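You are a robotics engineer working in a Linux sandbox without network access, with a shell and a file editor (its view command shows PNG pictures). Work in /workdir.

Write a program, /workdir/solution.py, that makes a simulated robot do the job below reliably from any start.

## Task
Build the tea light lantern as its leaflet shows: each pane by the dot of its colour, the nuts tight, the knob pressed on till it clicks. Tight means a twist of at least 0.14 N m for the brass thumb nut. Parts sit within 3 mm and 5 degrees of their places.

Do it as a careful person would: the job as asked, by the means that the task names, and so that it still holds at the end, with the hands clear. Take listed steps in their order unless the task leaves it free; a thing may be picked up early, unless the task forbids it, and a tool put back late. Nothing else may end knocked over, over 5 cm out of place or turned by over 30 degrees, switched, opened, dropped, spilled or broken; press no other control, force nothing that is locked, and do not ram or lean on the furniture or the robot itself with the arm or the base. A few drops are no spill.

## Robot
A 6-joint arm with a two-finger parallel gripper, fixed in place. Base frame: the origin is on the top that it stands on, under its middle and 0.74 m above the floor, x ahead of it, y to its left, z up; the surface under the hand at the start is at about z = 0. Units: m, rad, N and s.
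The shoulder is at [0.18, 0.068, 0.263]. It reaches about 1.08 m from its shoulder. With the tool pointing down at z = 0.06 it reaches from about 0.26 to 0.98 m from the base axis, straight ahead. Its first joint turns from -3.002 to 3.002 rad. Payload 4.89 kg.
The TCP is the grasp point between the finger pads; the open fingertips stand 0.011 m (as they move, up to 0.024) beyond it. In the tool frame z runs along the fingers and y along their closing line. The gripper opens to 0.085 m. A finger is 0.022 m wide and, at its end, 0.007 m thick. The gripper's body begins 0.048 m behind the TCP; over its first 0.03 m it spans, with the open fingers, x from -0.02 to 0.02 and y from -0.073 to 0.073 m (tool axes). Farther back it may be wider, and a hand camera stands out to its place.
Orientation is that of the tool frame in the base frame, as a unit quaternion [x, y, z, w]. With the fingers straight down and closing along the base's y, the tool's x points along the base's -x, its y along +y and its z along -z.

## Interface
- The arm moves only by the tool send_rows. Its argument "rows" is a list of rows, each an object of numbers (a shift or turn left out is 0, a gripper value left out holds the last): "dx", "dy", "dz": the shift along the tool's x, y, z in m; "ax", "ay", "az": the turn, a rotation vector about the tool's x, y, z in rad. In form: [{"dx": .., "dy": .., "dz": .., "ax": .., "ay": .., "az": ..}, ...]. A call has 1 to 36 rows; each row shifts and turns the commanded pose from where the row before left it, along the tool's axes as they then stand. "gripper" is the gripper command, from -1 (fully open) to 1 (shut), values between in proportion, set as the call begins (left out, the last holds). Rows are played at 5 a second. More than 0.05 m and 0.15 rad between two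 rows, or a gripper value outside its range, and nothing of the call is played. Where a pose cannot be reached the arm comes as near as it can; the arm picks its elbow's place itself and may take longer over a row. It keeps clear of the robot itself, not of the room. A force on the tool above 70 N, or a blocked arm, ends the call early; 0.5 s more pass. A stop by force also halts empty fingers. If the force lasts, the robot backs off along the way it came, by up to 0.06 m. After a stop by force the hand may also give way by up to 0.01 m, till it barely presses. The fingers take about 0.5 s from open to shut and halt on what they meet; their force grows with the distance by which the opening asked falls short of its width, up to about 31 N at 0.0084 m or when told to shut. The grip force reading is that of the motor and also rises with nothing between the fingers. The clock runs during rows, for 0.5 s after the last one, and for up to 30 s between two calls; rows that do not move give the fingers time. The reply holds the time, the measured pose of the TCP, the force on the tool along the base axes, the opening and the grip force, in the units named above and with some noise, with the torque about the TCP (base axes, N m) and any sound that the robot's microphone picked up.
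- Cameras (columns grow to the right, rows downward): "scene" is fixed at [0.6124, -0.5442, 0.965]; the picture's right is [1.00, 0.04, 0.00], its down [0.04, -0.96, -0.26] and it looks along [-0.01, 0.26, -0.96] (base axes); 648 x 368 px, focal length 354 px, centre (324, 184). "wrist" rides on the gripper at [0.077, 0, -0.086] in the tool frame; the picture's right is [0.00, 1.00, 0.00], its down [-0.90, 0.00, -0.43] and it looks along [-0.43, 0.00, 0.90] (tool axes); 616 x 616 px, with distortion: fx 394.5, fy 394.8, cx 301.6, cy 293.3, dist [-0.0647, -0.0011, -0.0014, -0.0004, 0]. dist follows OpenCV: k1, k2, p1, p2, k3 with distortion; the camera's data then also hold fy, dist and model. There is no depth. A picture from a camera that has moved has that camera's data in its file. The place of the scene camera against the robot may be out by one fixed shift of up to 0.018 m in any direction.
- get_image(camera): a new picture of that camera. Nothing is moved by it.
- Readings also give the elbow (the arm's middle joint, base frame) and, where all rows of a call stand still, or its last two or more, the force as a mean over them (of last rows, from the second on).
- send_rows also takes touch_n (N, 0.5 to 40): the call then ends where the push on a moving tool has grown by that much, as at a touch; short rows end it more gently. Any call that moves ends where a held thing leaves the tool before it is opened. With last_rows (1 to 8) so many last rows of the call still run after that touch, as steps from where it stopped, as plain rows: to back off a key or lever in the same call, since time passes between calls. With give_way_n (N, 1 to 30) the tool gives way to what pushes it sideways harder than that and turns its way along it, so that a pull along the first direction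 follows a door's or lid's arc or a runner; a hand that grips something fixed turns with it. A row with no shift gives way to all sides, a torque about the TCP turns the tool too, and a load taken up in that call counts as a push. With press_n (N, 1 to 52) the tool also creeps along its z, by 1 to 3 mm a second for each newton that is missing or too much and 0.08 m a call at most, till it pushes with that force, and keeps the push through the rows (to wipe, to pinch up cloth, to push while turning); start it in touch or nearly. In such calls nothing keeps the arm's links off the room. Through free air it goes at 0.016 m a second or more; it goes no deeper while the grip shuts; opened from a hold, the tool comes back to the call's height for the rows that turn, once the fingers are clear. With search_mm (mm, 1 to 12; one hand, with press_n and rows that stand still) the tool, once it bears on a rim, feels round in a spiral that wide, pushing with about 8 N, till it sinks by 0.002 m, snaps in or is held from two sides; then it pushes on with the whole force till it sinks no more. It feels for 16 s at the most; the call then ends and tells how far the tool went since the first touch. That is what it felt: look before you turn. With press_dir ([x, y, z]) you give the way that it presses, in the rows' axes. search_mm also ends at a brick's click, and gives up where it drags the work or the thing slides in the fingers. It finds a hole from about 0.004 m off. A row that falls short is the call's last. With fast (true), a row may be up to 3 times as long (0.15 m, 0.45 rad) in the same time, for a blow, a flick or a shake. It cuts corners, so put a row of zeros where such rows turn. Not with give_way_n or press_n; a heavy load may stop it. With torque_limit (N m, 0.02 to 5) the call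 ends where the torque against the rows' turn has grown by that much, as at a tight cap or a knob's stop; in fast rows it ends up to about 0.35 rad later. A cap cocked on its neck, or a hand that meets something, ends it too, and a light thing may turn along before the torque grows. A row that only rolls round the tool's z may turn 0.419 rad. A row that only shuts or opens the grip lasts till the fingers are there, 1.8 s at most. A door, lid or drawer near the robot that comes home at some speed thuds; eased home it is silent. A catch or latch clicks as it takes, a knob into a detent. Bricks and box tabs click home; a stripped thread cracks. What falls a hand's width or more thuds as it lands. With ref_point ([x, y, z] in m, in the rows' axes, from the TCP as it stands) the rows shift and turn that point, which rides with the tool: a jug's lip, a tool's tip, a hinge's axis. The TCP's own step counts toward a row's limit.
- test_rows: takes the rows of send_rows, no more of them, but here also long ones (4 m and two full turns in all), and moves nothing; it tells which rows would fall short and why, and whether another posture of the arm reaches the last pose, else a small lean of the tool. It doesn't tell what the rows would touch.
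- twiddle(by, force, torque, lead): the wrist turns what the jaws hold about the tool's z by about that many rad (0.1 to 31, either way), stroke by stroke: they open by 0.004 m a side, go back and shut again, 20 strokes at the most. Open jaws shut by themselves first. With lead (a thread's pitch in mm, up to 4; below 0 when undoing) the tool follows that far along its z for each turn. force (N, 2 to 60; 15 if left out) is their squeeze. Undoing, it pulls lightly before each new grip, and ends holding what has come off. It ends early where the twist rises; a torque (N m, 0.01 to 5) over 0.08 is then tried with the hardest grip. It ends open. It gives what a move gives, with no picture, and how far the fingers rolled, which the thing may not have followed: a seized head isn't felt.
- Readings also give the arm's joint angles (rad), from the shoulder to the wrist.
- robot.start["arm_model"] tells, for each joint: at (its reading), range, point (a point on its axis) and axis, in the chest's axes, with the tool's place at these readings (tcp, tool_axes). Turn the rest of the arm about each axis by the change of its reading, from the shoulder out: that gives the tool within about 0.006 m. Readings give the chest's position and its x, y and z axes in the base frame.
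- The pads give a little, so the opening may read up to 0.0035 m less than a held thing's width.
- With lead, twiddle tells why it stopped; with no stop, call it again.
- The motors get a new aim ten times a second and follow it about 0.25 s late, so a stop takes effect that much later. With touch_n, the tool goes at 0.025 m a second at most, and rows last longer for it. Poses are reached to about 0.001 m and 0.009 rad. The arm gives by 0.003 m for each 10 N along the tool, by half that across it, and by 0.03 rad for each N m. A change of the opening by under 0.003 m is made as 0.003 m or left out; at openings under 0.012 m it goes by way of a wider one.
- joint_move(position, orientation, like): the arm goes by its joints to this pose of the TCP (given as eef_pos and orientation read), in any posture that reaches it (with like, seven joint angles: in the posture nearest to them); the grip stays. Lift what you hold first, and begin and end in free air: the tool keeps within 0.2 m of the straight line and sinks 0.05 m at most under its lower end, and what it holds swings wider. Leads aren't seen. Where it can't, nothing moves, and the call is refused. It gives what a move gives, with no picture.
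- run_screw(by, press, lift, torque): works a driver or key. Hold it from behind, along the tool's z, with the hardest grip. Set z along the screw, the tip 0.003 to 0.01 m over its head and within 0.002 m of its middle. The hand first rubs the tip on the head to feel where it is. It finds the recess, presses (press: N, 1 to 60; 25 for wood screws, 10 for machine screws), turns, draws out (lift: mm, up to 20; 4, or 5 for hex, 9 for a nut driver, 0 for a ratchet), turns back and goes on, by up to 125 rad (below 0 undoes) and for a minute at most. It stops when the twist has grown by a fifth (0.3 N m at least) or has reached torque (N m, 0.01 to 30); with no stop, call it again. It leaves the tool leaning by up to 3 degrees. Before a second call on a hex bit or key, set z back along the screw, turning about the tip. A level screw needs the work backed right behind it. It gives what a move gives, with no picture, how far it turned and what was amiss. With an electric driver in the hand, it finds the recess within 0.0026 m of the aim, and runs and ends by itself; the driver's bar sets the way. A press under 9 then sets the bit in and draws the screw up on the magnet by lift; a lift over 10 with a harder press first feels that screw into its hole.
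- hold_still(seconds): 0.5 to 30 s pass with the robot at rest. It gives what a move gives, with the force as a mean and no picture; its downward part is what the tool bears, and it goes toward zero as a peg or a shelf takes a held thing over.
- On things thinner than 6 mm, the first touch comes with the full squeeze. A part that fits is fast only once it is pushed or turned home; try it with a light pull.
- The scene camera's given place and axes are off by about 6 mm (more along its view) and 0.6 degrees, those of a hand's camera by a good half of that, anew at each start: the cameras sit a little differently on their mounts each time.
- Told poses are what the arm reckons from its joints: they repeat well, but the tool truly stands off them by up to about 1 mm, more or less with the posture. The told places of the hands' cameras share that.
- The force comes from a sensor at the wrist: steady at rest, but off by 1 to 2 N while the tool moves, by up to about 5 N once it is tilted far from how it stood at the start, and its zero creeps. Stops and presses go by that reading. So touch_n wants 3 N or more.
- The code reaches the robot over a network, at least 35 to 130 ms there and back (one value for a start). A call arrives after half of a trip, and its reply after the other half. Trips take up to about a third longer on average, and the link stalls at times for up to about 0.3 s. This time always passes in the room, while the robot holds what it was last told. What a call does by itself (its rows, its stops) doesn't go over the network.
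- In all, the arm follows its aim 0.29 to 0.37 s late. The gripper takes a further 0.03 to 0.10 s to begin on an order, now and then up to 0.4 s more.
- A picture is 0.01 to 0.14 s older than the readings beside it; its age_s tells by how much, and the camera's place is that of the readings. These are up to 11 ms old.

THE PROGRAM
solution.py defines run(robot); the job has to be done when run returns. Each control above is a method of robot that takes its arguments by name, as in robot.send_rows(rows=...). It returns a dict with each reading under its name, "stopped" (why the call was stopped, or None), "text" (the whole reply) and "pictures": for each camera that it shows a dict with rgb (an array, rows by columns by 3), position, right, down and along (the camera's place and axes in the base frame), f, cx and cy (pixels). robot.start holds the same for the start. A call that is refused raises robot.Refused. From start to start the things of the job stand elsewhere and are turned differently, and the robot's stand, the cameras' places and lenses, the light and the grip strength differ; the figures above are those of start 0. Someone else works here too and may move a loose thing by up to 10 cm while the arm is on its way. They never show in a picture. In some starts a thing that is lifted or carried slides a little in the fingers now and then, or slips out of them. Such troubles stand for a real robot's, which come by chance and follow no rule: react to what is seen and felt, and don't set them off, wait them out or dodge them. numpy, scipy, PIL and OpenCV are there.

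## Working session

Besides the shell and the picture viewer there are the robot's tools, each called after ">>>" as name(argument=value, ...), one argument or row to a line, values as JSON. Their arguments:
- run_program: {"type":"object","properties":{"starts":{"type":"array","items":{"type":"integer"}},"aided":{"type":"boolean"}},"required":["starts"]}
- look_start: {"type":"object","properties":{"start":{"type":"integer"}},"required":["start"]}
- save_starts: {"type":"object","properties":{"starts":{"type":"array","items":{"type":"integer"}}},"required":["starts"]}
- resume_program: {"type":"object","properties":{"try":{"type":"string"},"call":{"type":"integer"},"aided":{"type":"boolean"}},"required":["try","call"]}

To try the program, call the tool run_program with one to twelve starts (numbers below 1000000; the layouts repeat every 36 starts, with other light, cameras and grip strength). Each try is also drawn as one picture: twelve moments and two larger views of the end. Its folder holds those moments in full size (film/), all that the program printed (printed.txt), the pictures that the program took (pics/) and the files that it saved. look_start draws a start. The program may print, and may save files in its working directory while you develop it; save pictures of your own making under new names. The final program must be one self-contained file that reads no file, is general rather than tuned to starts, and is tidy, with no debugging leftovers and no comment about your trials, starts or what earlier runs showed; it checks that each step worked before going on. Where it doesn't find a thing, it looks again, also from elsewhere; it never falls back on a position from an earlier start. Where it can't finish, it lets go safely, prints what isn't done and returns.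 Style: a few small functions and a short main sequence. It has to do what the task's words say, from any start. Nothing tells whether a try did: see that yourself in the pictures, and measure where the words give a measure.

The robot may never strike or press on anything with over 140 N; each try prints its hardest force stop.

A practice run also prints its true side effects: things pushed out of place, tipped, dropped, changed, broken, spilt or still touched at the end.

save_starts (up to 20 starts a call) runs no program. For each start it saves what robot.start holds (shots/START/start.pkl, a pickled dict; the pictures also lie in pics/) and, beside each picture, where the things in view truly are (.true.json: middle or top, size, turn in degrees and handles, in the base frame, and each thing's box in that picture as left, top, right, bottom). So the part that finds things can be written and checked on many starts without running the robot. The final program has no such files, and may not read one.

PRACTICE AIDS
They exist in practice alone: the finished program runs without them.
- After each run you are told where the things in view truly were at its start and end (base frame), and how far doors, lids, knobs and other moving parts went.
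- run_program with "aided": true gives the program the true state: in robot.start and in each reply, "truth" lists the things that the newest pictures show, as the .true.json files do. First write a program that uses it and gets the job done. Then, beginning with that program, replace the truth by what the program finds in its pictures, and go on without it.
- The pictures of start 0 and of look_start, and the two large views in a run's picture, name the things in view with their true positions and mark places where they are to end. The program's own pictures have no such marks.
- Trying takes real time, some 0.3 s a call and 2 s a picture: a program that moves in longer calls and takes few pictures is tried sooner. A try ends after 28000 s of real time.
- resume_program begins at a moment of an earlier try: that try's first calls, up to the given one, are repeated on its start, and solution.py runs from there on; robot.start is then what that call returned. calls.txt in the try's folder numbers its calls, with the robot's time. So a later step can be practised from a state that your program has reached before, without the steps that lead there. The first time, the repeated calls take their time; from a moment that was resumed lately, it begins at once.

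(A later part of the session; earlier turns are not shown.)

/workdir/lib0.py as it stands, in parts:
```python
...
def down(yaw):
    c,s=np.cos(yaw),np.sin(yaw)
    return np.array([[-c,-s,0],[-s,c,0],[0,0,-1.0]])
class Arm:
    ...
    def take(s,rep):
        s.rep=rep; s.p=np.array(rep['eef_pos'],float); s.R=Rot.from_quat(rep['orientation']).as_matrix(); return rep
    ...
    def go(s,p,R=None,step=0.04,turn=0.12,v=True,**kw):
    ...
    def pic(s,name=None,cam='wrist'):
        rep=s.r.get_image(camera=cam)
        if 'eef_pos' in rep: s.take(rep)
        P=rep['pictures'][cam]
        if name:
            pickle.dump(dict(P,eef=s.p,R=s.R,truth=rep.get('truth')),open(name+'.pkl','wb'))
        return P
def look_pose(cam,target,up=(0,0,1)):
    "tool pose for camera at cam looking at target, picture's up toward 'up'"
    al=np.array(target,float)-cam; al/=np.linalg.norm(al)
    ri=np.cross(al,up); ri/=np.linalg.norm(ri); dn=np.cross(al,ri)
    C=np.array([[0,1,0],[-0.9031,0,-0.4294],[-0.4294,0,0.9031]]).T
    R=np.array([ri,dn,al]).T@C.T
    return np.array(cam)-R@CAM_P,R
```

View /workdir/runs/004_start0/film.png

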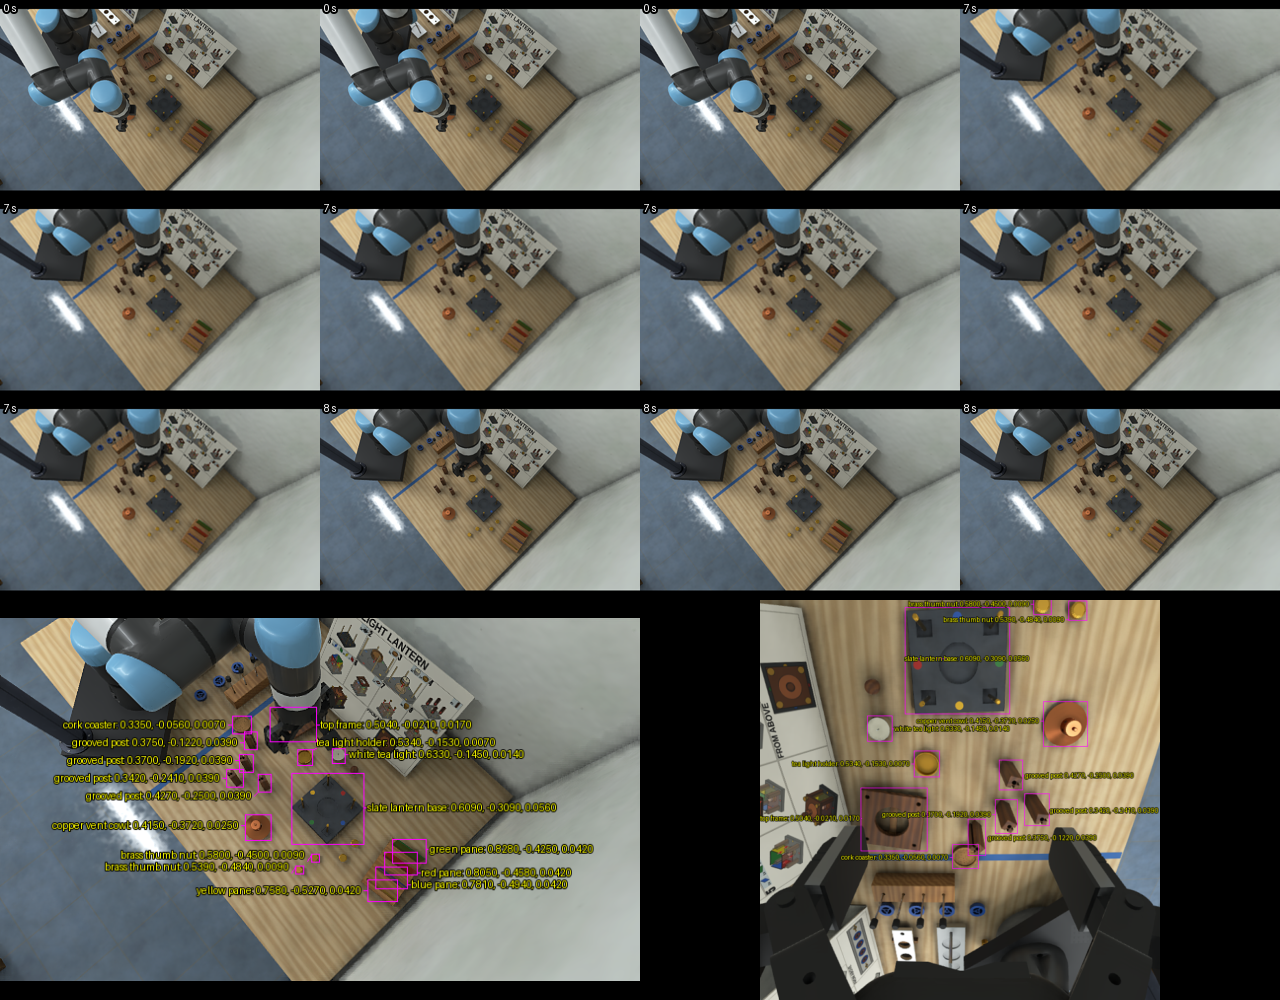

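```bash
cd /workdir && cat > geo.py <<'E'
import numpy as np, cv2, pickle, json
def KD(P):
    return np.array([[P['f'],0,P['cx']],[0,P.get('fy',P['f']),P['cy']],[0,0,1.]]),np.array(P.get('dist',[0,0,0,0,0]),float)
def rays(P,uv):
    K,D=KD(P); n=cv2.undistortPoints(np.array(uv,float).reshape(-1,1,2),K,D).reshape(-1,2)
    return n[:,:1]*P['right']+n[:,1:]*P['down']+P['along']
def onz(P,uv,z=0):
    r=rays(P,uv); return P['position']+r*((z-P['position'][2])/r[:,2:])
def proj(P,X):
    K,D=KD(P); Rm=np.array([P['right'],P['down'],P['along']])
    c=(np.array(X,float).reshape(-1,3)-P['position'])@Rm.T
    return cv2.projectPoints(c,np.zeros(3),np.zeros(3),K,D)[0].reshape(-1,2)
def tri(Ps,uvs):
    A=np.zeros((3,3));b=np.zeros(3)
    for P,uv in zip(Ps,uvs):
        r=rays(P,[uv])[0]; r/=np.linalg.norm(r); M=np.eye(3)-np.outer(r,r); A+=M;b+=M@P['position']
    return np.linalg.solve(A,b)
def L(f): return pickle.load(open(f,'rb'))
E
python3 -c "
from geo import *
P=L('shots/0/start.pkl')['pictures']['scene']
print(onz(P,[[311,72],[412,160],[519,183],[340,368]]))
for z in (0.2,0.25,0.3): print(onz(P,[[481,83]],z))
"
```

```text
[[ 5.49150335e-01  7.45301720e-02  1.11022302e-16]
 [ 8.52797685e-01 -2.01224445e-01  1.11022302e-16]
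 [ 1.15290911e+00 -2.58685078e-01  0.00000000e+00]
 [ 6.59695605e-01 -7.51895100e-01  0.00000000e+00]]
[[ 0.97571107 -0.06857992  0.2       ]]
[[ 0.95196524 -0.0996662   0.25      ]]
[[ 0.92821942 -0.13075248  0.3       ]]
```

View /workdir/runs/004_start0/pics/004_wrist.png

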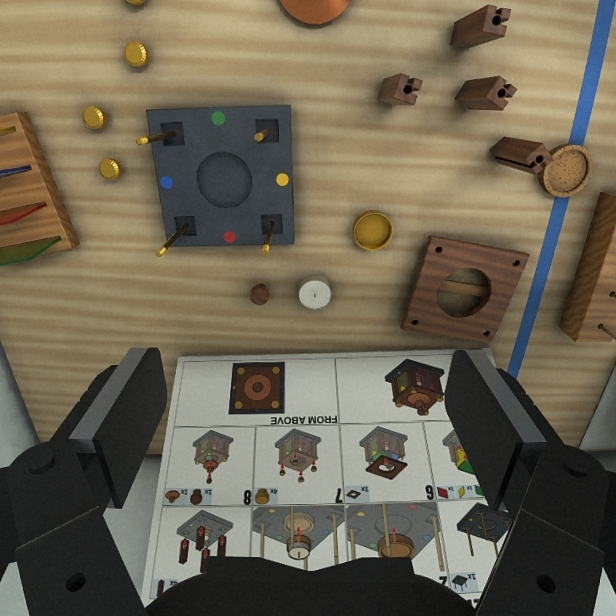

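```bash
cd /workdir && cat lib0.py > solution.py; cat >> solution.py <<'E'
def run(robot):
    a=Arm(robot)
    rep=a.go(np.array([0.55,-0.25,0.36]),down(np.radians(45)))
    o=np.array([0.549,0.0745,0]);u=np.array([0.74,-0.672,0]);v=np.array([0.672,0.74,0])
    up=v*0.5+np.array([0,0,0.866]); n=-v*0.866+np.array([0,0,0.5])
    k=0
    for s,h,d in [(0.205,0.16,0.33),(0.06,0.225,0.17),(0.155,0.225,0.17),(0.255,0.225,0.17),(0.35,0.225,0.17),(0.35,0.15,0.17),(0.255,0.15,0.17),(0.155,0.15,0.17),(0.06,0.15,0.17),(0.1,0.06,0.19),(0.3,0.06,0.19)]:
        t=o+u*s+up*h
        nn=n if h>0.1 else (n+[0,0,0.5])/np.linalg.norm(n+[0,0,0.5])
        p,R=look_pose(t+nn*d+up*0.02,t+up*0.02,(0,0,-1))
        a.go(p,R); a.pic('l%d'%k); k+=1
E
```

```text
(no output)
```

>>> run_program(
  starts=[0],
)

```text
start 0: the program ran to its end; ended at 19 s after 23 calls; force stops 0; side effects: none; picture: runs/005_start0/film.png
truly, at the start (base frame, m): slate lantern base middle [0.609, -0.309, 0.056], turned 137.0 degrees; cork coaster middle [0.335, -0.056, 0.007], turned 75.0 degrees; tea light holder middle [0.534, -0.153, 0.007], turned 152.0 degrees; white tea light middle [0.633, -0.145, 0.014], turned -136.0 degrees; grooved post middle [0.375, -0.122, 0.039], turned 179.0 degrees; grooved post middle [0.37, -0.192, 0.039], turned -74.0 degrees; grooved post middle [0.342, -0.241, 0.039], turned -51.0 degrees; grooved post middle [0.427, -0.25, 0.039], turned -60.0 degrees; red pane middle [0.805, -0.458, 0.042], turned -35.0 degrees; yellow pane middle [0.758, -0.527, 0.042], turned -35.0 degrees; green pane middle [0.828, -0.425, 0.042], turned -35.0 degrees; blue pane middle [0.781, -0.494, 0.042], turned -35.0 degrees; top frame middle [0.504, -0.021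, 0.017], turned -54.0 degrees; copper vent cowl middle [0.415, -0.372, 0.025], turned -25.0 degrees; brass thumb nut middle [0.539, -0.484, 0.009], turned 177.0 degrees; brass thumb nut middle [0.58, -0.45, 0.009], turned -155.0 degrees
truly, at the end (base frame, m): slate lantern base middle [0.609, -0.309, 0.056], turned 137.0 degrees; cork coaster middle [0.335, -0.056, 0.007], turned 75.0 degrees; tea light holder middle [0.534, -0.153, 0.007], turned 152.0 degrees; white tea light middle [0.633, -0.145, 0.014], turned -136.0 degrees; grooved post middle [0.375, -0.122, 0.039], turned 179.0 degrees; grooved post middle [0.37, -0.192, 0.039], turned -74.0 degrees; grooved post middle [0.342, -0.241, 0.039], turned -51.0 degrees; grooved post middle [0.427, -0.25, 0.039], turned -60.0 degrees; red pane middle [0.805, -0.458, 0.042], turned -35.0 degrees; yellow pane middle [0.758, -0.527, 0.042], turned -35.0 degrees; green pane middle [0.828, -0.425, 0.042], turned -35.0 degrees; blue pane middle [0.781, -0.494, 0.042], turned -35.0 degrees; top frame middle [0.504, -0.021, 0.017], turned -54.0 degrees; copper vent cowl middle [0.415, -0.372, 0.025], turned -25.0 degrees; brass thumb nut middle [0.539, -0.484, 0.009], turned 177.0 degrees; brass thumb nut middle [0.58, -0.45, 0.009], turned -155.0 degrees
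go [ 0.55 -0.25  0.36] err mm [-0.4  0.3  0.5] rot [-0.0015  0.0037 -0.0032] F [0.0, -0.4, -0.2] T [0.05, 0.0, 0.01] gap 0.085 0.1 t 2.1 None [] real 0.8
go [ 0.6446 -0.1251  0.2937] err mm [-0.16  0.18  0.97] rot [-0.0017  0.0005  0.0027] F [-0.3, -0.1, 0.5] T [-0.01, -0.04, 0.03] gap 0.085 0.0 t 4.1 None [] real 0.7
go [0.6522 0.0989 0.27  ] err mm [ 0.09  0.65 -0.02] rot [-0.0044 -0.0028  0.0014] F [0.3, 0.3, 0.4] T [-0.03, 0.01, 0.05] gap 0.085 0.2 t 6.1 None [] real 0.8
go [0.7225 0.0351 0.27  ] err mm [-0.51 -0.91 -0.02] rot [ 0.009  -0.0018  0.0014] F [0.0, 0.1, 0.3] T [-0.02, -0.01, 0.04] gap 0.085 0.1 t 7.5 None [] real 0.5
go [ 0.7965 -0.0321  0.27  ] err mm [-0.21  0.09 -0.12] rot [ 0.0007  0.0042 -0.0025] F [0.0, -0.2, 0.0] T [0.02, -0.04, 0.06] gap 0.085 0.0 t 8.9 None [] real 0.6
go [ 0.8668 -0.0959  0.27  ] err mm [-0.41 -0.47  0.68] rot [ 0.001  -0.0026 -0.0013] F [-0.1, 0.5, 0.2] T [-0.06, -0.02, 0.01] gap 0.085 0.0 t 10.3 None [] real 0.6
go [ 0.8416 -0.1237  0.2051] err mm [-0.01  0.78 -0.27] rot [ 0.0005 -0.0048 -0.0038] F [0.0, 0.2, 0.0] T [-0.03, -0.03, 0.05] gap 0.085 0.0 t 11.6 None [] real 0.5
go [ 0.7713 -0.0598  0.2051] err mm [ 0.49 -0.26  0.43] rot [-0.0012  0.0027  0.0052] F [0.6, 0.1, 0.1] T [-0.01, 0.04, 0.07] gap 0.085 0.0 t 13.0 None [] real 0.6
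go [0.6973 0.0074 0.2051] err mm [-0.91 -0.46 -0.47] rot [-0.0017  0.0005  0.0027] F [0.4, 0.0, 0.0] T [0.01, 0.03, 0.07] gap 0.085 0.0 t 14.4 None [] real 0.6
go [0.627  0.0712 0.2051] err mm [0.39 0.   0.23] rot [-0.0012 -0.0008 -0.0041] F [0.5, 0.3, 0.2] T [-0.04, 0.04, 0.06] gap 0.085 0.2 t 16.0 None [] real 0.7
go [0.6316 0.0167 0.1506] err mm [ 0.32 -0.14 -0.16] rot [0.0022 0.0029 0.0003] F [0.5, 0.5, 0.3] T [-0.08, 0.07, 0.01] gap 0.085 0.1 t 17.4 None [] real 0.5
go [ 0.7796 -0.1177  0.1506] err mm [ 0.12  0.36 -0.06] rot [-0.0043  0.0022  0.0015] F [-0.3, -0.2, -0.1] T [0.03, -0.05, 0.01] gap 0.085 0.1 t 19.3 None [] real 0.7
```

```bash
cd /workdir && python3 -c "
from geo import *
ims=[L('runs/005_start0/l%d.pkl'%k)['rgb'][::-1,::-1,::-1] for k in range(11)]
cv2.imwrite('v/l0.png',cv2.resize(ims[0][130:],None,fx=2,fy=2,interpolation=cv2.INTER_CUBIC))
c=lambda i:cv2.resize(i[180:520,110:530],None,fx=2,fy=2,interpolation=cv2.INTER_CUBIC)
cv2.imwrite('v/l1.png',np.vstack([np.hstack([c(ims[1]),c(ims[2])]),np.hstack([c(ims[3]),c(ims[4])])]))
cv2.imwrite('v/l2.png',np.vstack([np.hstack([c(ims[8]),c(ims[7])]),np.hstack([c(ims[6]),c(ims[5])])]))
cv2.imwrite('v/l3.png',np.hstack([c(ims[9]),c(ims[10])]))
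"
```

```text
(no output)
```

View /workdir/v/l1.png

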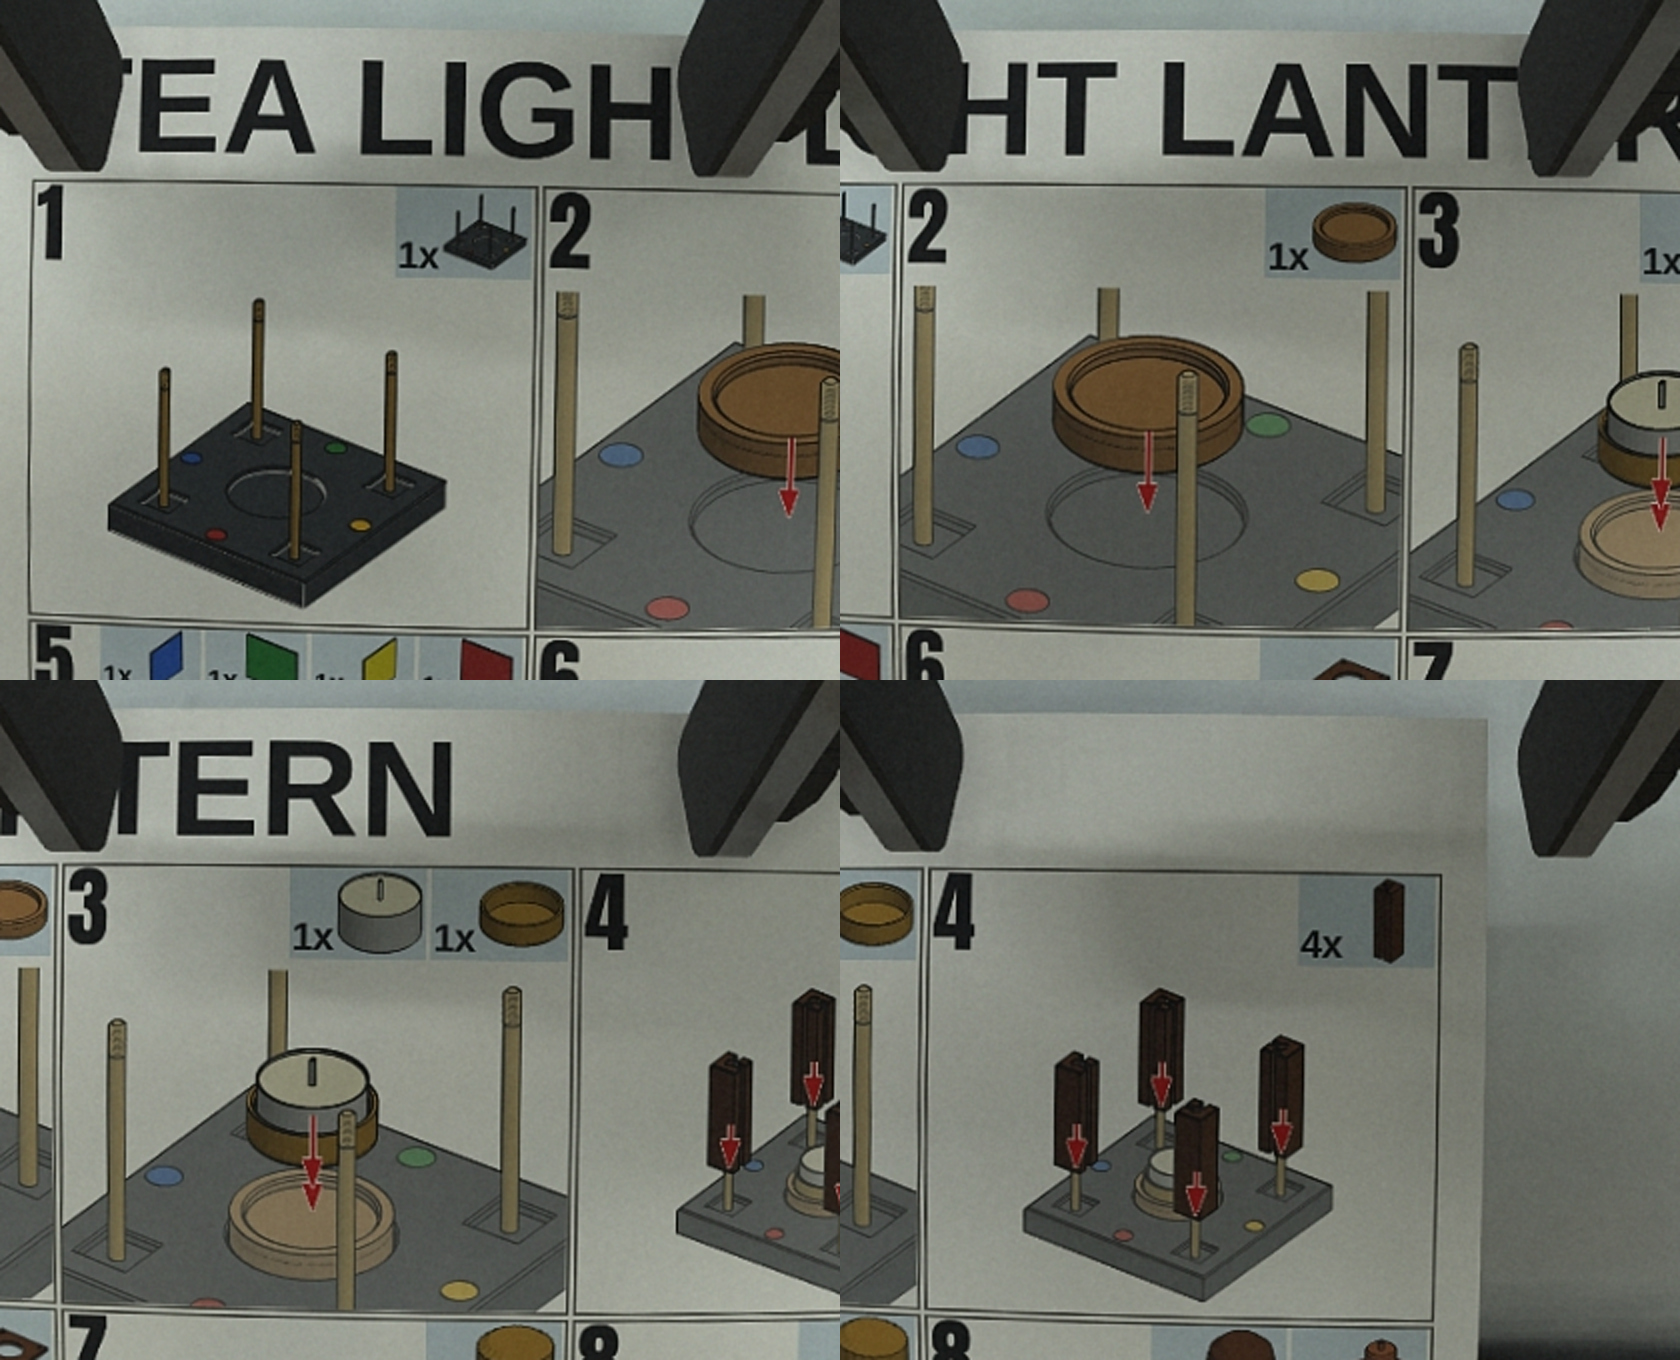

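View /workdir/v/l2.png

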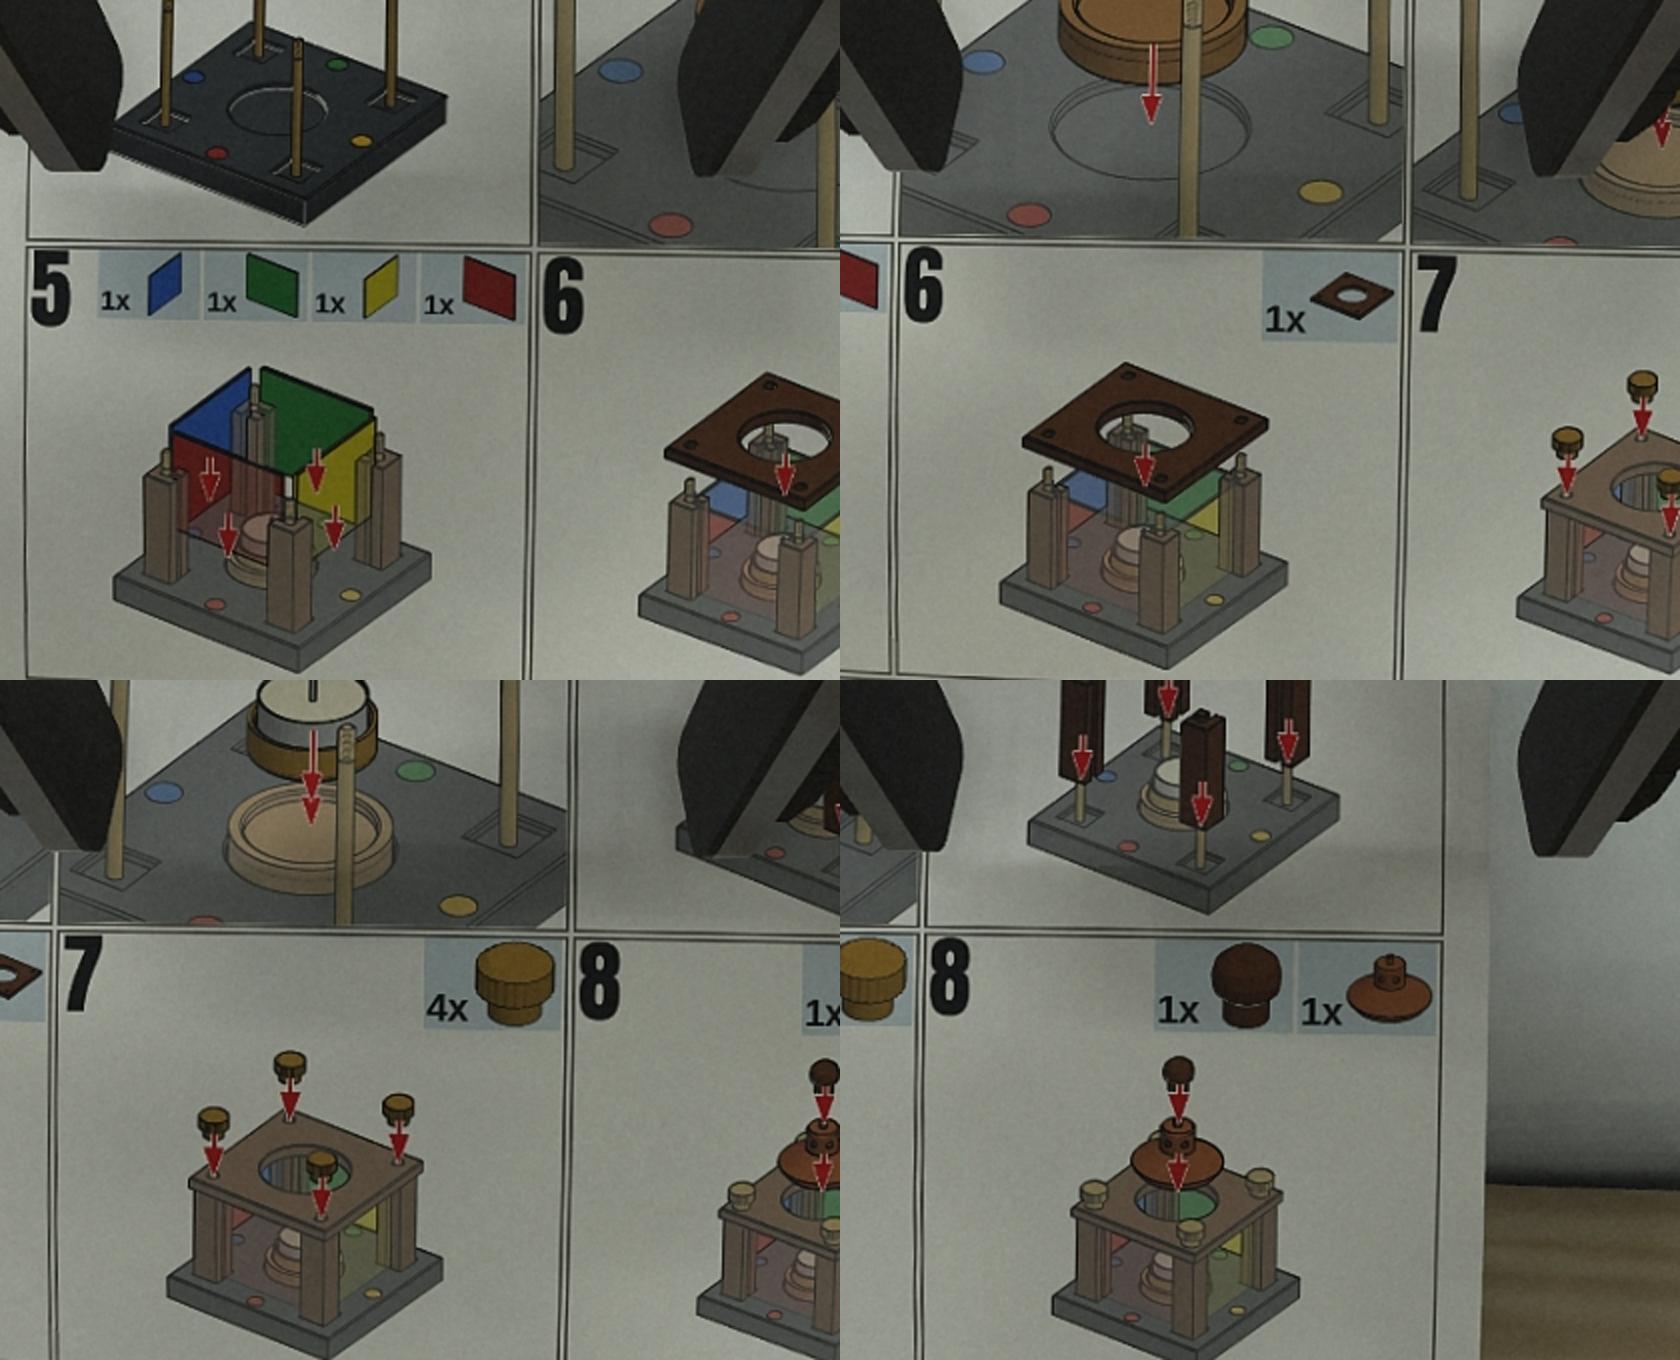

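View /workdir/v/l3.png

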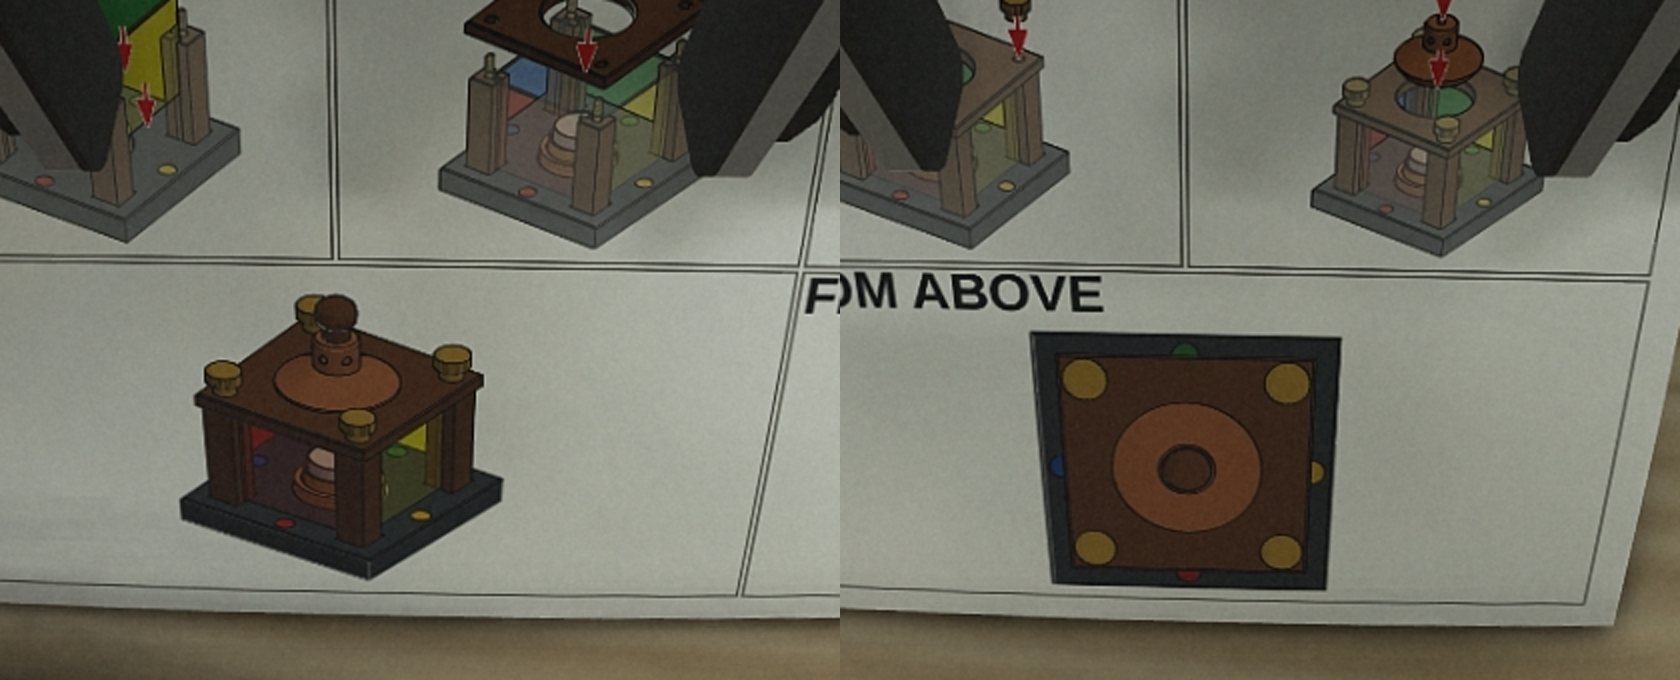

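```bash
cd /workdir && cat lib0.py > solution.py; cat >> solution.py <<'E'
def view(target,dist,yaw,elev):
    "camera looks at target from dist, elev = angle from vertical, heading yaw"
    h=np.array([np.cos(yaw),np.sin(yaw),0]); al=h*np.sin(elev)-np.array([0,0,1])*np.cos(elev)
    return look_pose(np.array(target)-al*dist,target,-h)
def run(robot):
    a=Arm(robot); D=np.radians
    p0=np.array([0.55,-0.25,0.26]);R0=down(D(-20))
    a.go(p0,R0)
    def show(tag,rep):
        a.take(rep); print(tag,np.round((a.p-p0)*1e3,2),np.round(Rot.from_matrix(a.R@R0.T).as_rotvec()*1e3,1),rep['t'],rep['ft_force'],rep['orientation'])
    for i in range(4): show('hold',robot.hold_still(seconds=0.5))
    for i in range(6): show('zero',robot.send_rows(rows=[{'dx':0}]))
    for i in range(6): show('dx.3',robot.send_rows(rows=[{'dx':0.0003}]))
    for i in range(4): show('dz2',robot.send_rows(rows=[{'dz':0.002}]))
    for i in range(4): show('az3',robot.send_rows(rows=[{'az':0.003}]))
    for i in range(6): a.go(p0,R0)
    for i in range(3):
        P=a.pic(); print(P['position'],P['right'],P['down'],P['along'],P['age_s'])
    B=np.array([0.609,-0.309,0.03]); k=0
    for yaw,d,e in [(-20,.28,0),(-20,.28,25),(-20,.28,45),(40,.28,45),(40,.28,20),(100,.28,20),(100,.28,40),(130,.25,0),(-20,.22,10),(-80,.28,20),(-80,.28,45),(-140,.28,45),(-140,.28,15),(-190,.26,20),(-43,0.2,0)]:
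        p,R=view(B,d,D(yaw),D(e))
        if abs(Rot.from_matrix(a.R.T@R).magnitude())>2: a.go(p,down(D(yaw+60)))
        a.go(p,R); robot.hold_still(seconds=0.5); a.pic('b%d'%k); k+=1
    for name,t,yaw in [('nut',[0.539,-0.484,0.009],0),('cowl',[0.415,-0.372,0.025],0),('post',[0.427,-0.25,0.05],20),('holder',[0.534,-0.153,0.007],30),('light',[0.633,-0.145,0.014],-60),('knob',[0.675,-0.19,0.01],-60),('frame',[0.504,-0.021,0.017],-60),('cork',[0.335,-0.056,0.007],-120),('rack',[0.79,-0.475,0.04],-35)]:
        for d,e in [(0.19 if name in('frame','rack') else 0.16,0),(0.2,35)]:
            p,R=view(t,d,D(yaw),D(e))
            a.go(np.r_[a.p[:2],0.2]); a.go(np.r_[p[:2],0.2],R); a.go(p,R); robot.hold_still(seconds=0.5); a.pic('%s%d'%(name,e))
E
```

```text
(no output)
```

>>> run_program(
  starts=[0],
)

```text
start 0: the program ran to its end; ended at 198 s after 171 calls; force stops 0; side effects: none; picture: runs/006_start0/film.png
truly, at the start (base frame, m): slate lantern base middle [0.609, -0.309, 0.056], turned 137.0 degrees; cork coaster middle [0.335, -0.056, 0.007], turned 75.0 degrees; tea light holder middle [0.534, -0.153, 0.007], turned 152.0 degrees; white tea light middle [0.633, -0.145, 0.014], turned -136.0 degrees; grooved post middle [0.375, -0.122, 0.039], turned 179.0 degrees; grooved post middle [0.37, -0.192, 0.039], turned -74.0 degrees; grooved post middle [0.342, -0.241, 0.039], turned -51.0 degrees; grooved post middle [0.427, -0.25, 0.039], turned -60.0 degrees; red pane middle [0.805, -0.458, 0.042], turned -35.0 degrees; yellow pane middle [0.758, -0.527, 0.042], turned -35.0 degrees; green pane middle [0.828, -0.425, 0.042], turned -35.0 degrees; blue pane middle [0.781, -0.494, 0.042], turned -35.0 degrees; top frame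 middle [0.504, -0.021, 0.017], turned -54.0 degrees; copper vent cowl middle [0.415, -0.372, 0.025], turned -25.0 degrees; brass thumb nut middle [0.539, -0.484, 0.009], turned 177.0 degrees; brass thumb nut middle [0.58, -0.45, 0.009], turned -155.0 degrees
truly, at the end (base frame, m): slate lantern base middle [0.609, -0.309, 0.056], turned 137.0 degrees; cork coaster middle [0.335, -0.056, 0.007], turned 75.0 degrees; tea light holder middle [0.534, -0.153, 0.007], turned 152.0 degrees; white tea light middle [0.633, -0.145, 0.014], turned -136.0 degrees; grooved post middle [0.375, -0.122, 0.039], turned 179.0 degrees; red pane middle [0.805, -0.458, 0.042], turned -35.0 degrees; yellow pane middle [0.758, -0.527, 0.042], turned -35.0 degrees; green pane middle [0.828, -0.425, 0.042], turned -35.0 degrees; blue pane middle [0.781, -0.494, 0.042], turned -35.0 degrees; top frame middle [0.504, -0.021, 0.017], turned -54.0 degrees; copper vent cowl middle [0.415, -0.372, 0.025], turned -25.0 degrees; brass thumb nut middle [0.657, -0.447, 0.009], turned -71.0 degrees; brass thumb nut middle [0.689, -0.405, 0.009], turned -60.0 degrees; pane rack middle [0.793, -0.476, 0.01], turned -35.0 degrees
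 [] real 0.5
go [ 0.5194 -0.0491  0.2   ] err mm [0.5 0.1 0. ] rot [-0.0029 -0.0011  0.0011] F [0.3, -0.9, -1.2] T [0.19, 0.05, 0.0] gap 0.085 0.1 t 167.4 None [] real 0.5
go [4.918e-01 2.000e-04 2.000e-01] err mm [ 0.35 -0.71  0.8 ] rot [ 0.0033 -0.0013 -0.0011] F [-0.2, -0.6, 0.0] T [0.08, -0.02, 0.01] gap 0.085 0.2 t 169.3 None [] real 0.7
go [4.918e-01 2.000e-04 1.088e-01] err mm [-0.55  0.29 -0.13] rot [ 0.0016 -0.0004 -0.0012] F [-0.2, -0.3, 0.6] T [0.05, -0.01, 0.01] gap 0.085 0.1 t 170.6 None [] real 0.5
go [0.4912 0.0005 0.2   ] err mm [ 0.1 -0.1  0.3] rot [-0.0009  0.0028  0.0015] F [-0.3, -0.6, -0.1] T [0.08, -0.04, 0.0] gap 0.085 0.0 t 173.2 None [] real 0.5
go [ 0.3187 -0.0842  0.2   ] err mm [ 1.01 -0.56 -0.1 ] rot [ 0.0013 -0.0028  0.0009] F [0.4, -0.1, -0.3] T [0.05, 0.04, 0.05] gap 0.085 0.1 t 175.9 None [] real 1.0
go [ 0.3187 -0.0842  0.0563] err mm [-0.79  0.14 22.33] rot [ 0.0017 -0.0003  0.0032] F [-0.6, -0.4, -0.2] T [0.07, -0.1, 0.03] gap 0.085 0.0 t 177.4 None [] real 0.7
go [ 0.3179 -0.0841  0.2   ] err mm [0.2 0.7 0.1] rot [-0.0064  0.0081 -0.0019] F [-0.3, -0.3, -0.8] T [0.09, -0.08, 0.02] gap 0.085 0.0 t 180.1 None [] real 0.7
go [ 0.3472 -0.0348  0.2   ] err mm [ 0.65 -1.01  0.8 ] rot [ 0.0004 -0.0095  0.002 ] F [0.0, -0.6, 0.1] T [0.09, 0.01, -0.02] gap 0.085 0.1 t 182.1 None [] real 0.7
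go [ 0.3472 -0.0348  0.0988] err mm [-1.15  0.49  0.27] rot [0.0013 0.0048 0.0009] F [0.0, -0.7, -0.1] T [0.1, 0.02, -0.01] gap 0.085 0.2 t 183.4 None [] real 0.5
go [ 0.3461 -0.0343  0.2   ] err mm [ 0.4  0.5 -0.6] rot [ 0.0003 -0.0044  0.0003] F [-0.1, -0.8, -0.6] T [0.1, 0.01, -0.03] gap 0.085 0.0 t 185.9 None [] real 0.5
go [ 0.8167 -0.4937  0.2   ] err mm [-70.31  65.7   -3.5 ] rot [-0.0949 -0.0181 -0.2165] F [0.9, -1.0, -1.0] T [0.16, 0.15, 0.01] gap 0.085 0.1 t 189.9 None [] real 1.4
go [ 0.8167 -0.4937  0.1193] err mm [-70.31  65.5   75.73] rot [-0.0947 -0.017  -0.2072] F [0.2, -1.2, -1.0] T [0.2, 0.06, -0.02] gap 0.085 0.2 t 190.8 None [] real 0.3
go [ 0.7464 -0.4282  0.2   ] err mm [-0.3  0.3 -0.4] rot [-0.0016 -0.0036 -0.0002] F [0.3, -0.9, -1.2] T [0.17, 0.08, -0.01] gap 0.085 0.0 t 193.8 None [] real 0.6
go [ 0.7699 -0.461   0.2   ] err mm [ 1.36 -0.85  0.7 ] rot [-0.0007 -0.0029 -0.0008] F [-0.1, -0.2, 0.0] T [0.02, -0.01, 0.0] gap 0.085 0.1 t 195.6 None [] real 0.6
go [ 0.7699 -0.461   0.1318] err mm [-0.24 -0.85  0.37] rot [-0.0001 -0.001  -0.0009] F [0.3, -0.8, 0.3] T [0.12, 0.05, 0.02] gap 0.085 0.0 t 196.8 None [] real 0.4
```

```bash
cd /workdir; head -52 runs/006_start0/printed.txt | cut -c1-170; cat > vw.py <<'E'
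from geo import *
def mont(files,out,cols=3,crop=None,z=1):
    ims=[]
    for f in files:
        im=(L(f)['rgb'][:,:,::-1] if f.endswith('pkl') else cv2.imread(f))
        if crop: im=im[crop[1]:crop[3],crop[0]:crop[2]]
        im=cv2.resize(im,None,fx=z,fy=z,interpolation=cv2.INTER_CUBIC if z>1 else cv2.INTER_AREA)
        cv2.putText(im,f.split('/')[-1][:-4],(4,16),0,0.55,(0,255,255),1); ims.append(im)
    while len(ims)%cols: ims.append(ims[0]*0)
    cv2.imwrite(out,np.vstack([np.hstack(ims[i:i+cols]) for i in range(0,len(ims),cols)]))
E
python3 -c "
from vw import *
d='runs/006_start0/'
mont([d+'b%d.pkl'%k for k in (0,2,3,7,10,14)],'v/a.png')
mont([d+'%s%d.pkl'%(n,e) for e in (0,35) for n in ('nut','cowl','post','knob')],'v/b.png',4,(202,193,402,393),2.4)
mont([d+'%s%d.pkl'%(n,e) for e in (0,35) for n in ('holder','light','cork')],'v/c.png',3,(202,193,402,393),2.4)
mont([d+'%s%d.pkl'%(n,e) for e in (0,35) for n in ('frame','rack')],'v/d.png',2)
"
```

```text
go [ 0.55 -0.25  0.26] err mm [0.1 1.  0.4] rot [-0.0003 -0.002   0.0013] F [-0.2, 0.0, 0.0] T [0.0, -0.05, 0.0] gap 0.085 0.1 t 1.7 None [] real 0.6
hold [0.1 0.2 0.4] [-0.3 -2.   1.3] 2.8 [-0.2, -0.3, 0.1] [0.173, 0.985, 0.0, 0.001]
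hold [0.1 0.2 0.4] [-0.3 -2.   1.3] 3.9 [-0.2, -0.2, 0.1] [0.173, 0.985, 0.0, 0.001]
hold [0.1 0.2 0.4] [-0.3 -2.   1.3] 4.9 [-0.2, -0.4, 0.1] [0.173, 0.985, 0.0, 0.001]
hold [0.1 0.2 0.4] [-0.3 -2.   1.3] 6.0 [-0.1, -0.2, 0.0] [0.173, 0.985, 0.0, 0.001]
zero [0.1 0.2 0.4] [-0.3 -2.   1.3] 6.9 [-0.4, -0.1, 0.1] [0.173, 0.985, 0.0, 0.001]
zero [0.1 0.2 0.4] [-0.3 -2.   1.3] 7.9 [-0.1, -0.1, 0.0] [0.173, 0.985, 0.0, 0.001]
zero [0.1 0.2 0.4] [-0.3 -2.   1.3] 8.8 [-0.2, -0.2, -0.2] [0.173, 0.985, 0.0, 0.001]
zero [0.1 0.2 0.4] [-0.3 -2.   1.3] 9.8 [0.0, -0.2, -0.1] [0.173, 0.985, 0.0, 0.001]
zero [0.1 0.2 0.4] [-0.3 -2.   1.3] 10.7 [-0.1, -0.3, 0.2] [0.173, 0.985, 0.0, 0.001]
zero [0.1 0.2 0.4] [-0.3 -2.   1.3] 11.7 [-0.1, 0.0, -0.1] [0.173, 0.985, 0.0, 0.001]
dx.3 [0.1 0.2 0.4] [-0.3 -2.   1.3] 12.6 [-0.1, -0.2, 0.1] [0.173, 0.985, 0.0, 0.001]
dx.3 [-1.   0.2  0.4] [-0.3 -2.   1.3] 13.5 [0.0, -0.2, 0.0] [0.173, 0.985, 0.0, 0.001]
dx.3 [-1.   0.3  0.4] [-0.3 -2.   1.3] 14.4 [0.0, -0.1, 0.1] [0.173, 0.985, 0.0, 0.001]
dx.3 [-1.   0.3  0.4] [-0.3 -2.   1.3] 15.4 [0.2, 0.0, 0.3] [0.173, 0.985, 0.0, 0.001]
dx.3 [-1.9  0.9  0.3] [-2.3 -1.6  1.3] 16.3 [-0.1, -0.4, 0.1] [0.173, 0.985, -0.001, 0.001]
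dx.3 [-1.8  0.9  0.2] [0.  0.  1.3] 17.3 [0.0, 0.0, 0.1] [0.173, 0.985, 0.0, 0.0]
dz2 [-1.7  0.9 -1.6] [-2.3 -1.6  1.3] 18.2 [0.4, -0.1, 0.0] [0.173, 0.985, -0.001, 0.001]
dz2 [-1.6  0.8 -3.7] [-2.3 -1.6  1.3] 19.1 [0.1, 0.1, 0.3] [0.173, 0.985, -0.001, 0.001]
dz2 [-1.7  1.  -6. ] [-2.3 -1.6  1.3] 20.1 [0.6, -0.1, 0.1] [0.173, 0.985, -0.001, 0.001]
dz2 [-1.9  1.1 -8. ] [0.  0.  1.3] 21.0 [0.0, 0.0, 0.1] [0.173, 0.985, 0.0, 0.0]
az3 [-1.8  1.1 -8. ] [-0.3 -2.   1.3] 21.9 [0.1, -0.3, 0.1] [0.173, 0.985, 0.0, 0.001]
az3 [-1.8  1.1 -8. ] [-2.3 -1.6 -6.9] 22.9 [0.1, -0.1, 0.6] [0.177, 0.984, -0.001, 0.001]
az3 [-1.8  1.1 -8. ] [-2.3 -1.6 -6.9] 23.8 [0.3, 0.0, 0.4] [0.177, 0.984, -0.001, 0.001]
az3 [-1.8  1.1 -8. ] [-2.3 -1.6 -6.9] 24.8 [0.4, -0.1, 0.3] [0.177, 0.984, -0.001, 0.001]
go [ 0.55 -0.25  0.26] err mm [-0.6  0.   0. ] rot [ 0.      0.     -0.0069] F [-0.2, 0.0, -0.2] T [0.01, -0.02, -0.01] gap 0.085 0.1 t 25.7 None [] real 0.4
go [ 0.55 -0.25  0.26] err mm [0.4 0.3 0.2] rot [0.     0.     0.0013] F [0.3, 0.3, -0.3] T [-0.05, 0.04, 0.01] gap 0.085 0.1 t 26.6 None [] real 0.4
go [ 0.55 -0.25  0.26] err mm [0.4 0.3 0.1] rot [0.     0.     0.0013] F [0.1, 0.1, -0.4] T [-0.01, 0.02, 0.01] gap 0.085 0.2 t 27.6 None [] real 0.4
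go [ 0.55 -0.25  0.26] err mm [-0.5 -0.4  0.1] rot [0.     0.     0.0013] F [0.1, -0.2, -0.7] T [0.04, 0.02, 0.01] gap 0.085 0.0 t 28.5 None [] real 0.4
go [ 0.55 -0.25  0.26] err mm [ 0.2 -0.4  0.1] rot [0.     0.     0.0013] F [0.0, -0.1, -0.3] T [0.02, 0.0, 0.0] gap 0.085 0.0 t 29.4 None [] real 0.5
go [ 0.55 -0.25  0.26] err mm [ 0.2 -0.4  0.1] rot [0.     0.     0.0013] F [-0.2, -0.3, -0.2] T [0.04, -0.03, 0.0] gap 0.085 0.1 t 30.4 None [] real 0.4
[ 0.479  -0.2237  0.3468] [ 3.420e-01  9.397e-01 -2.000e-04] [ 0.8484 -0.3086  0.4302] [ 0.4041 -0.1473 -0.9028] 0.088
[ 0.479  -0.2237  0.3468] [ 3.420e-01  9.397e-01 -2.000e-04] [ 0.8484 -0.3086  0.4302] [ 0.4041 -0.1473 -0.9028] 0.069
[ 0.479  -0.2237  0.3468] [ 3.420e-01  9.397e-01 -2.000e-04] [ 0.8484 -0.3086  0.4302] [ 0.4041 -0.1473 -0.9028] 0.082
go [ 0.6396 -0.3202  0.1993] err mm [-0.84  0.55 -0.77] rot [-0.0014  0.001  -0.0051] F [0.5, -0.8, -0.5] T [0.1, 0.1, -0.02] gap 0.085 0.0 t 32.2 None [] real 0.6
go [ 0.5696 -0.2946  0.1972] err mm [-0.15 -0.16  0.21] rot [0.0028 0.0001 0.0013] F [0.4, 0.0, -0.1] T [0.01, 0.07, 0.0] gap 0.085 0.1 t 34.9 None [] real 0.6
go [ 0.5182 -0.2759  0.1728] err mm [ 0.01 -0.05  0.15] rot [0.0008 0.0008 0.0025] F [0.3, 0.1, 1.1] T [0.01, 0.11, 0.0] gap 0.085 0.0 t 37.4 None [] real 0.5
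go [ 0.535  -0.3711  0.1728] err mm [ 0.22  0.01 -0.15] rot [-0.0012  0.0035 -0.0024] F [0.1, 0.6, 0.2] T [-0.09, 0.03, 0.01] gap 0.085 0.0 t 41.1 None [] real 1.0
go [ 0.5881 -0.3265  0.2002] err mm [-0.73 -0.28  0.29] rot [-0.0032 -0.0023 -0.0031] F [-0.5, -0.5, 0.5] T [0.07, -0.07, -0.01] gap 0.085 0.1 t 43.8 None [] real 0.6
go [ 0.6137 -0.3358  0.2002] err mm [0.87 0.24 0.09] rot [-0.0005  0.0011 -0.0002] F [-0.6, -0.4, -0.2] T [0.03, -0.08, 0.0] gap 0.085 0.1 t 47.4 None [] real 0.9
go [ 0.6236 -0.3915  0.1806] err mm [-0.86 -0.15 -0.13] rot [ 0.0035 -0.0011  0.0037] F [0.0, -0.3, -0.6] T [0.07, 0.02, 0.02] gap 0.085 0.0 t 50.1 None [] real 0.6
go [ 0.588  -0.284   0.1693] err mm [ 0.76 -0.08  0.33] rot [ 0.0015  0.0024 -0.0017] F [-0.2, -0.7, 1.1] T [0.14, 0.02, 0.02] gap 0.085 0.0 t 53.6 None [] real 0.9
go [ 0.6213 -0.3135  0.1433] err mm [ 0.65 -0.01 -0.37] rot [ 0.0021 -0.0056 -0.0047] F [0.4, -0.3, 0.0] T [0.02, 0.06, 0.01] gap 0.085 0.1 t 58.3 None [] real 1.4
go [ 0.6213 -0.3135  0.1433] err mm [-0.45  0.39 -0.57] rot [-0.0036  0.0042  0.0028] F [0.5, -0.5, -0.5] T [0.08, 0.09, 0.0] gap 0.085 0.0 t 60.8 None [] real 1.0
go [ 0.6043 -0.2822  0.2002] err mm [ 0.03 -0.04  0.19] rot [ 0.0007 -0.0039 -0.0019] F [0.3, -0.6, -0.5] T [0.09, 0.05, 0.0] gap 0.085 0.0 t 64.5 None [] real 0.9
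go [ 0.5922 -0.2138  0.1728] err mm [-0.62 -0.76  0.45] rot [-0.002  -0.0029  0.0012] F [0.2, -0.3, 0.7] T [0.07, 0.03, -0.02] gap 0.085 0.1 t 67.2 None [] real 0.6
go [ 0.683  -0.2469  0.1728] err mm [-0.12  0.59 -0.35] rot [-0.0008  0.0049  0.004 ] F [0.1, -0.2, 0.0] T [0.02, 0.03, -0.03] gap 0.085 0.1 t 70.9 None [] real 0.9
go [ 0.6184 -0.3011  0.2019] err mm [-0.23 -0.41  0.16] rot [ 0.0048 -0.0016 -0.001 ] F [0.2, -0.1, -0.5] T [0.03, 0.03, 0.01] gap 0.085 0.0 t 73.8 None [] real 0.6
go [ 0.6291 -0.3125  0.1814] err mm [ 0.1   0.04 -1.32] rot [ 0.0006  0.0023 -0.0039] F [-0.2, -0.1, 0.5] T [0.0, -0.01, 0.01] gap 0.085 0.1 t 77.3 None [] real 0.9
go [ 0.6328 -0.3312  0.1193] err mm [-3.95 15.24 50.23] rot [-0.1069 -0.0035  2.2016] F [0.1, 0.0, 0.2] T [0.0, 0.02, 0.01] gap 0.085 0.0 t 80.2 None [] real 0.7
go [ 0.6328 -0.3312  0.1193] err mm [ 1.05 -0.36 -0.07] rot [ 0.0027 -0.0008  0.0007] F [0.4, -0.8, -1.1] T [0.16, 0.1, 0.02] gap 0.085 0.1 t 86.1 None [] real 2.3
go [ 0.6339 -0.3316  0.2   ] err mm [-0.1  0.6  0.4] rot [0. 0. 0.] F [0.9, -0.7, -1.5] T [0.16, 0.18, 0.02] gap 0.085 0.0 t 88.6 None [] real 0.5
```

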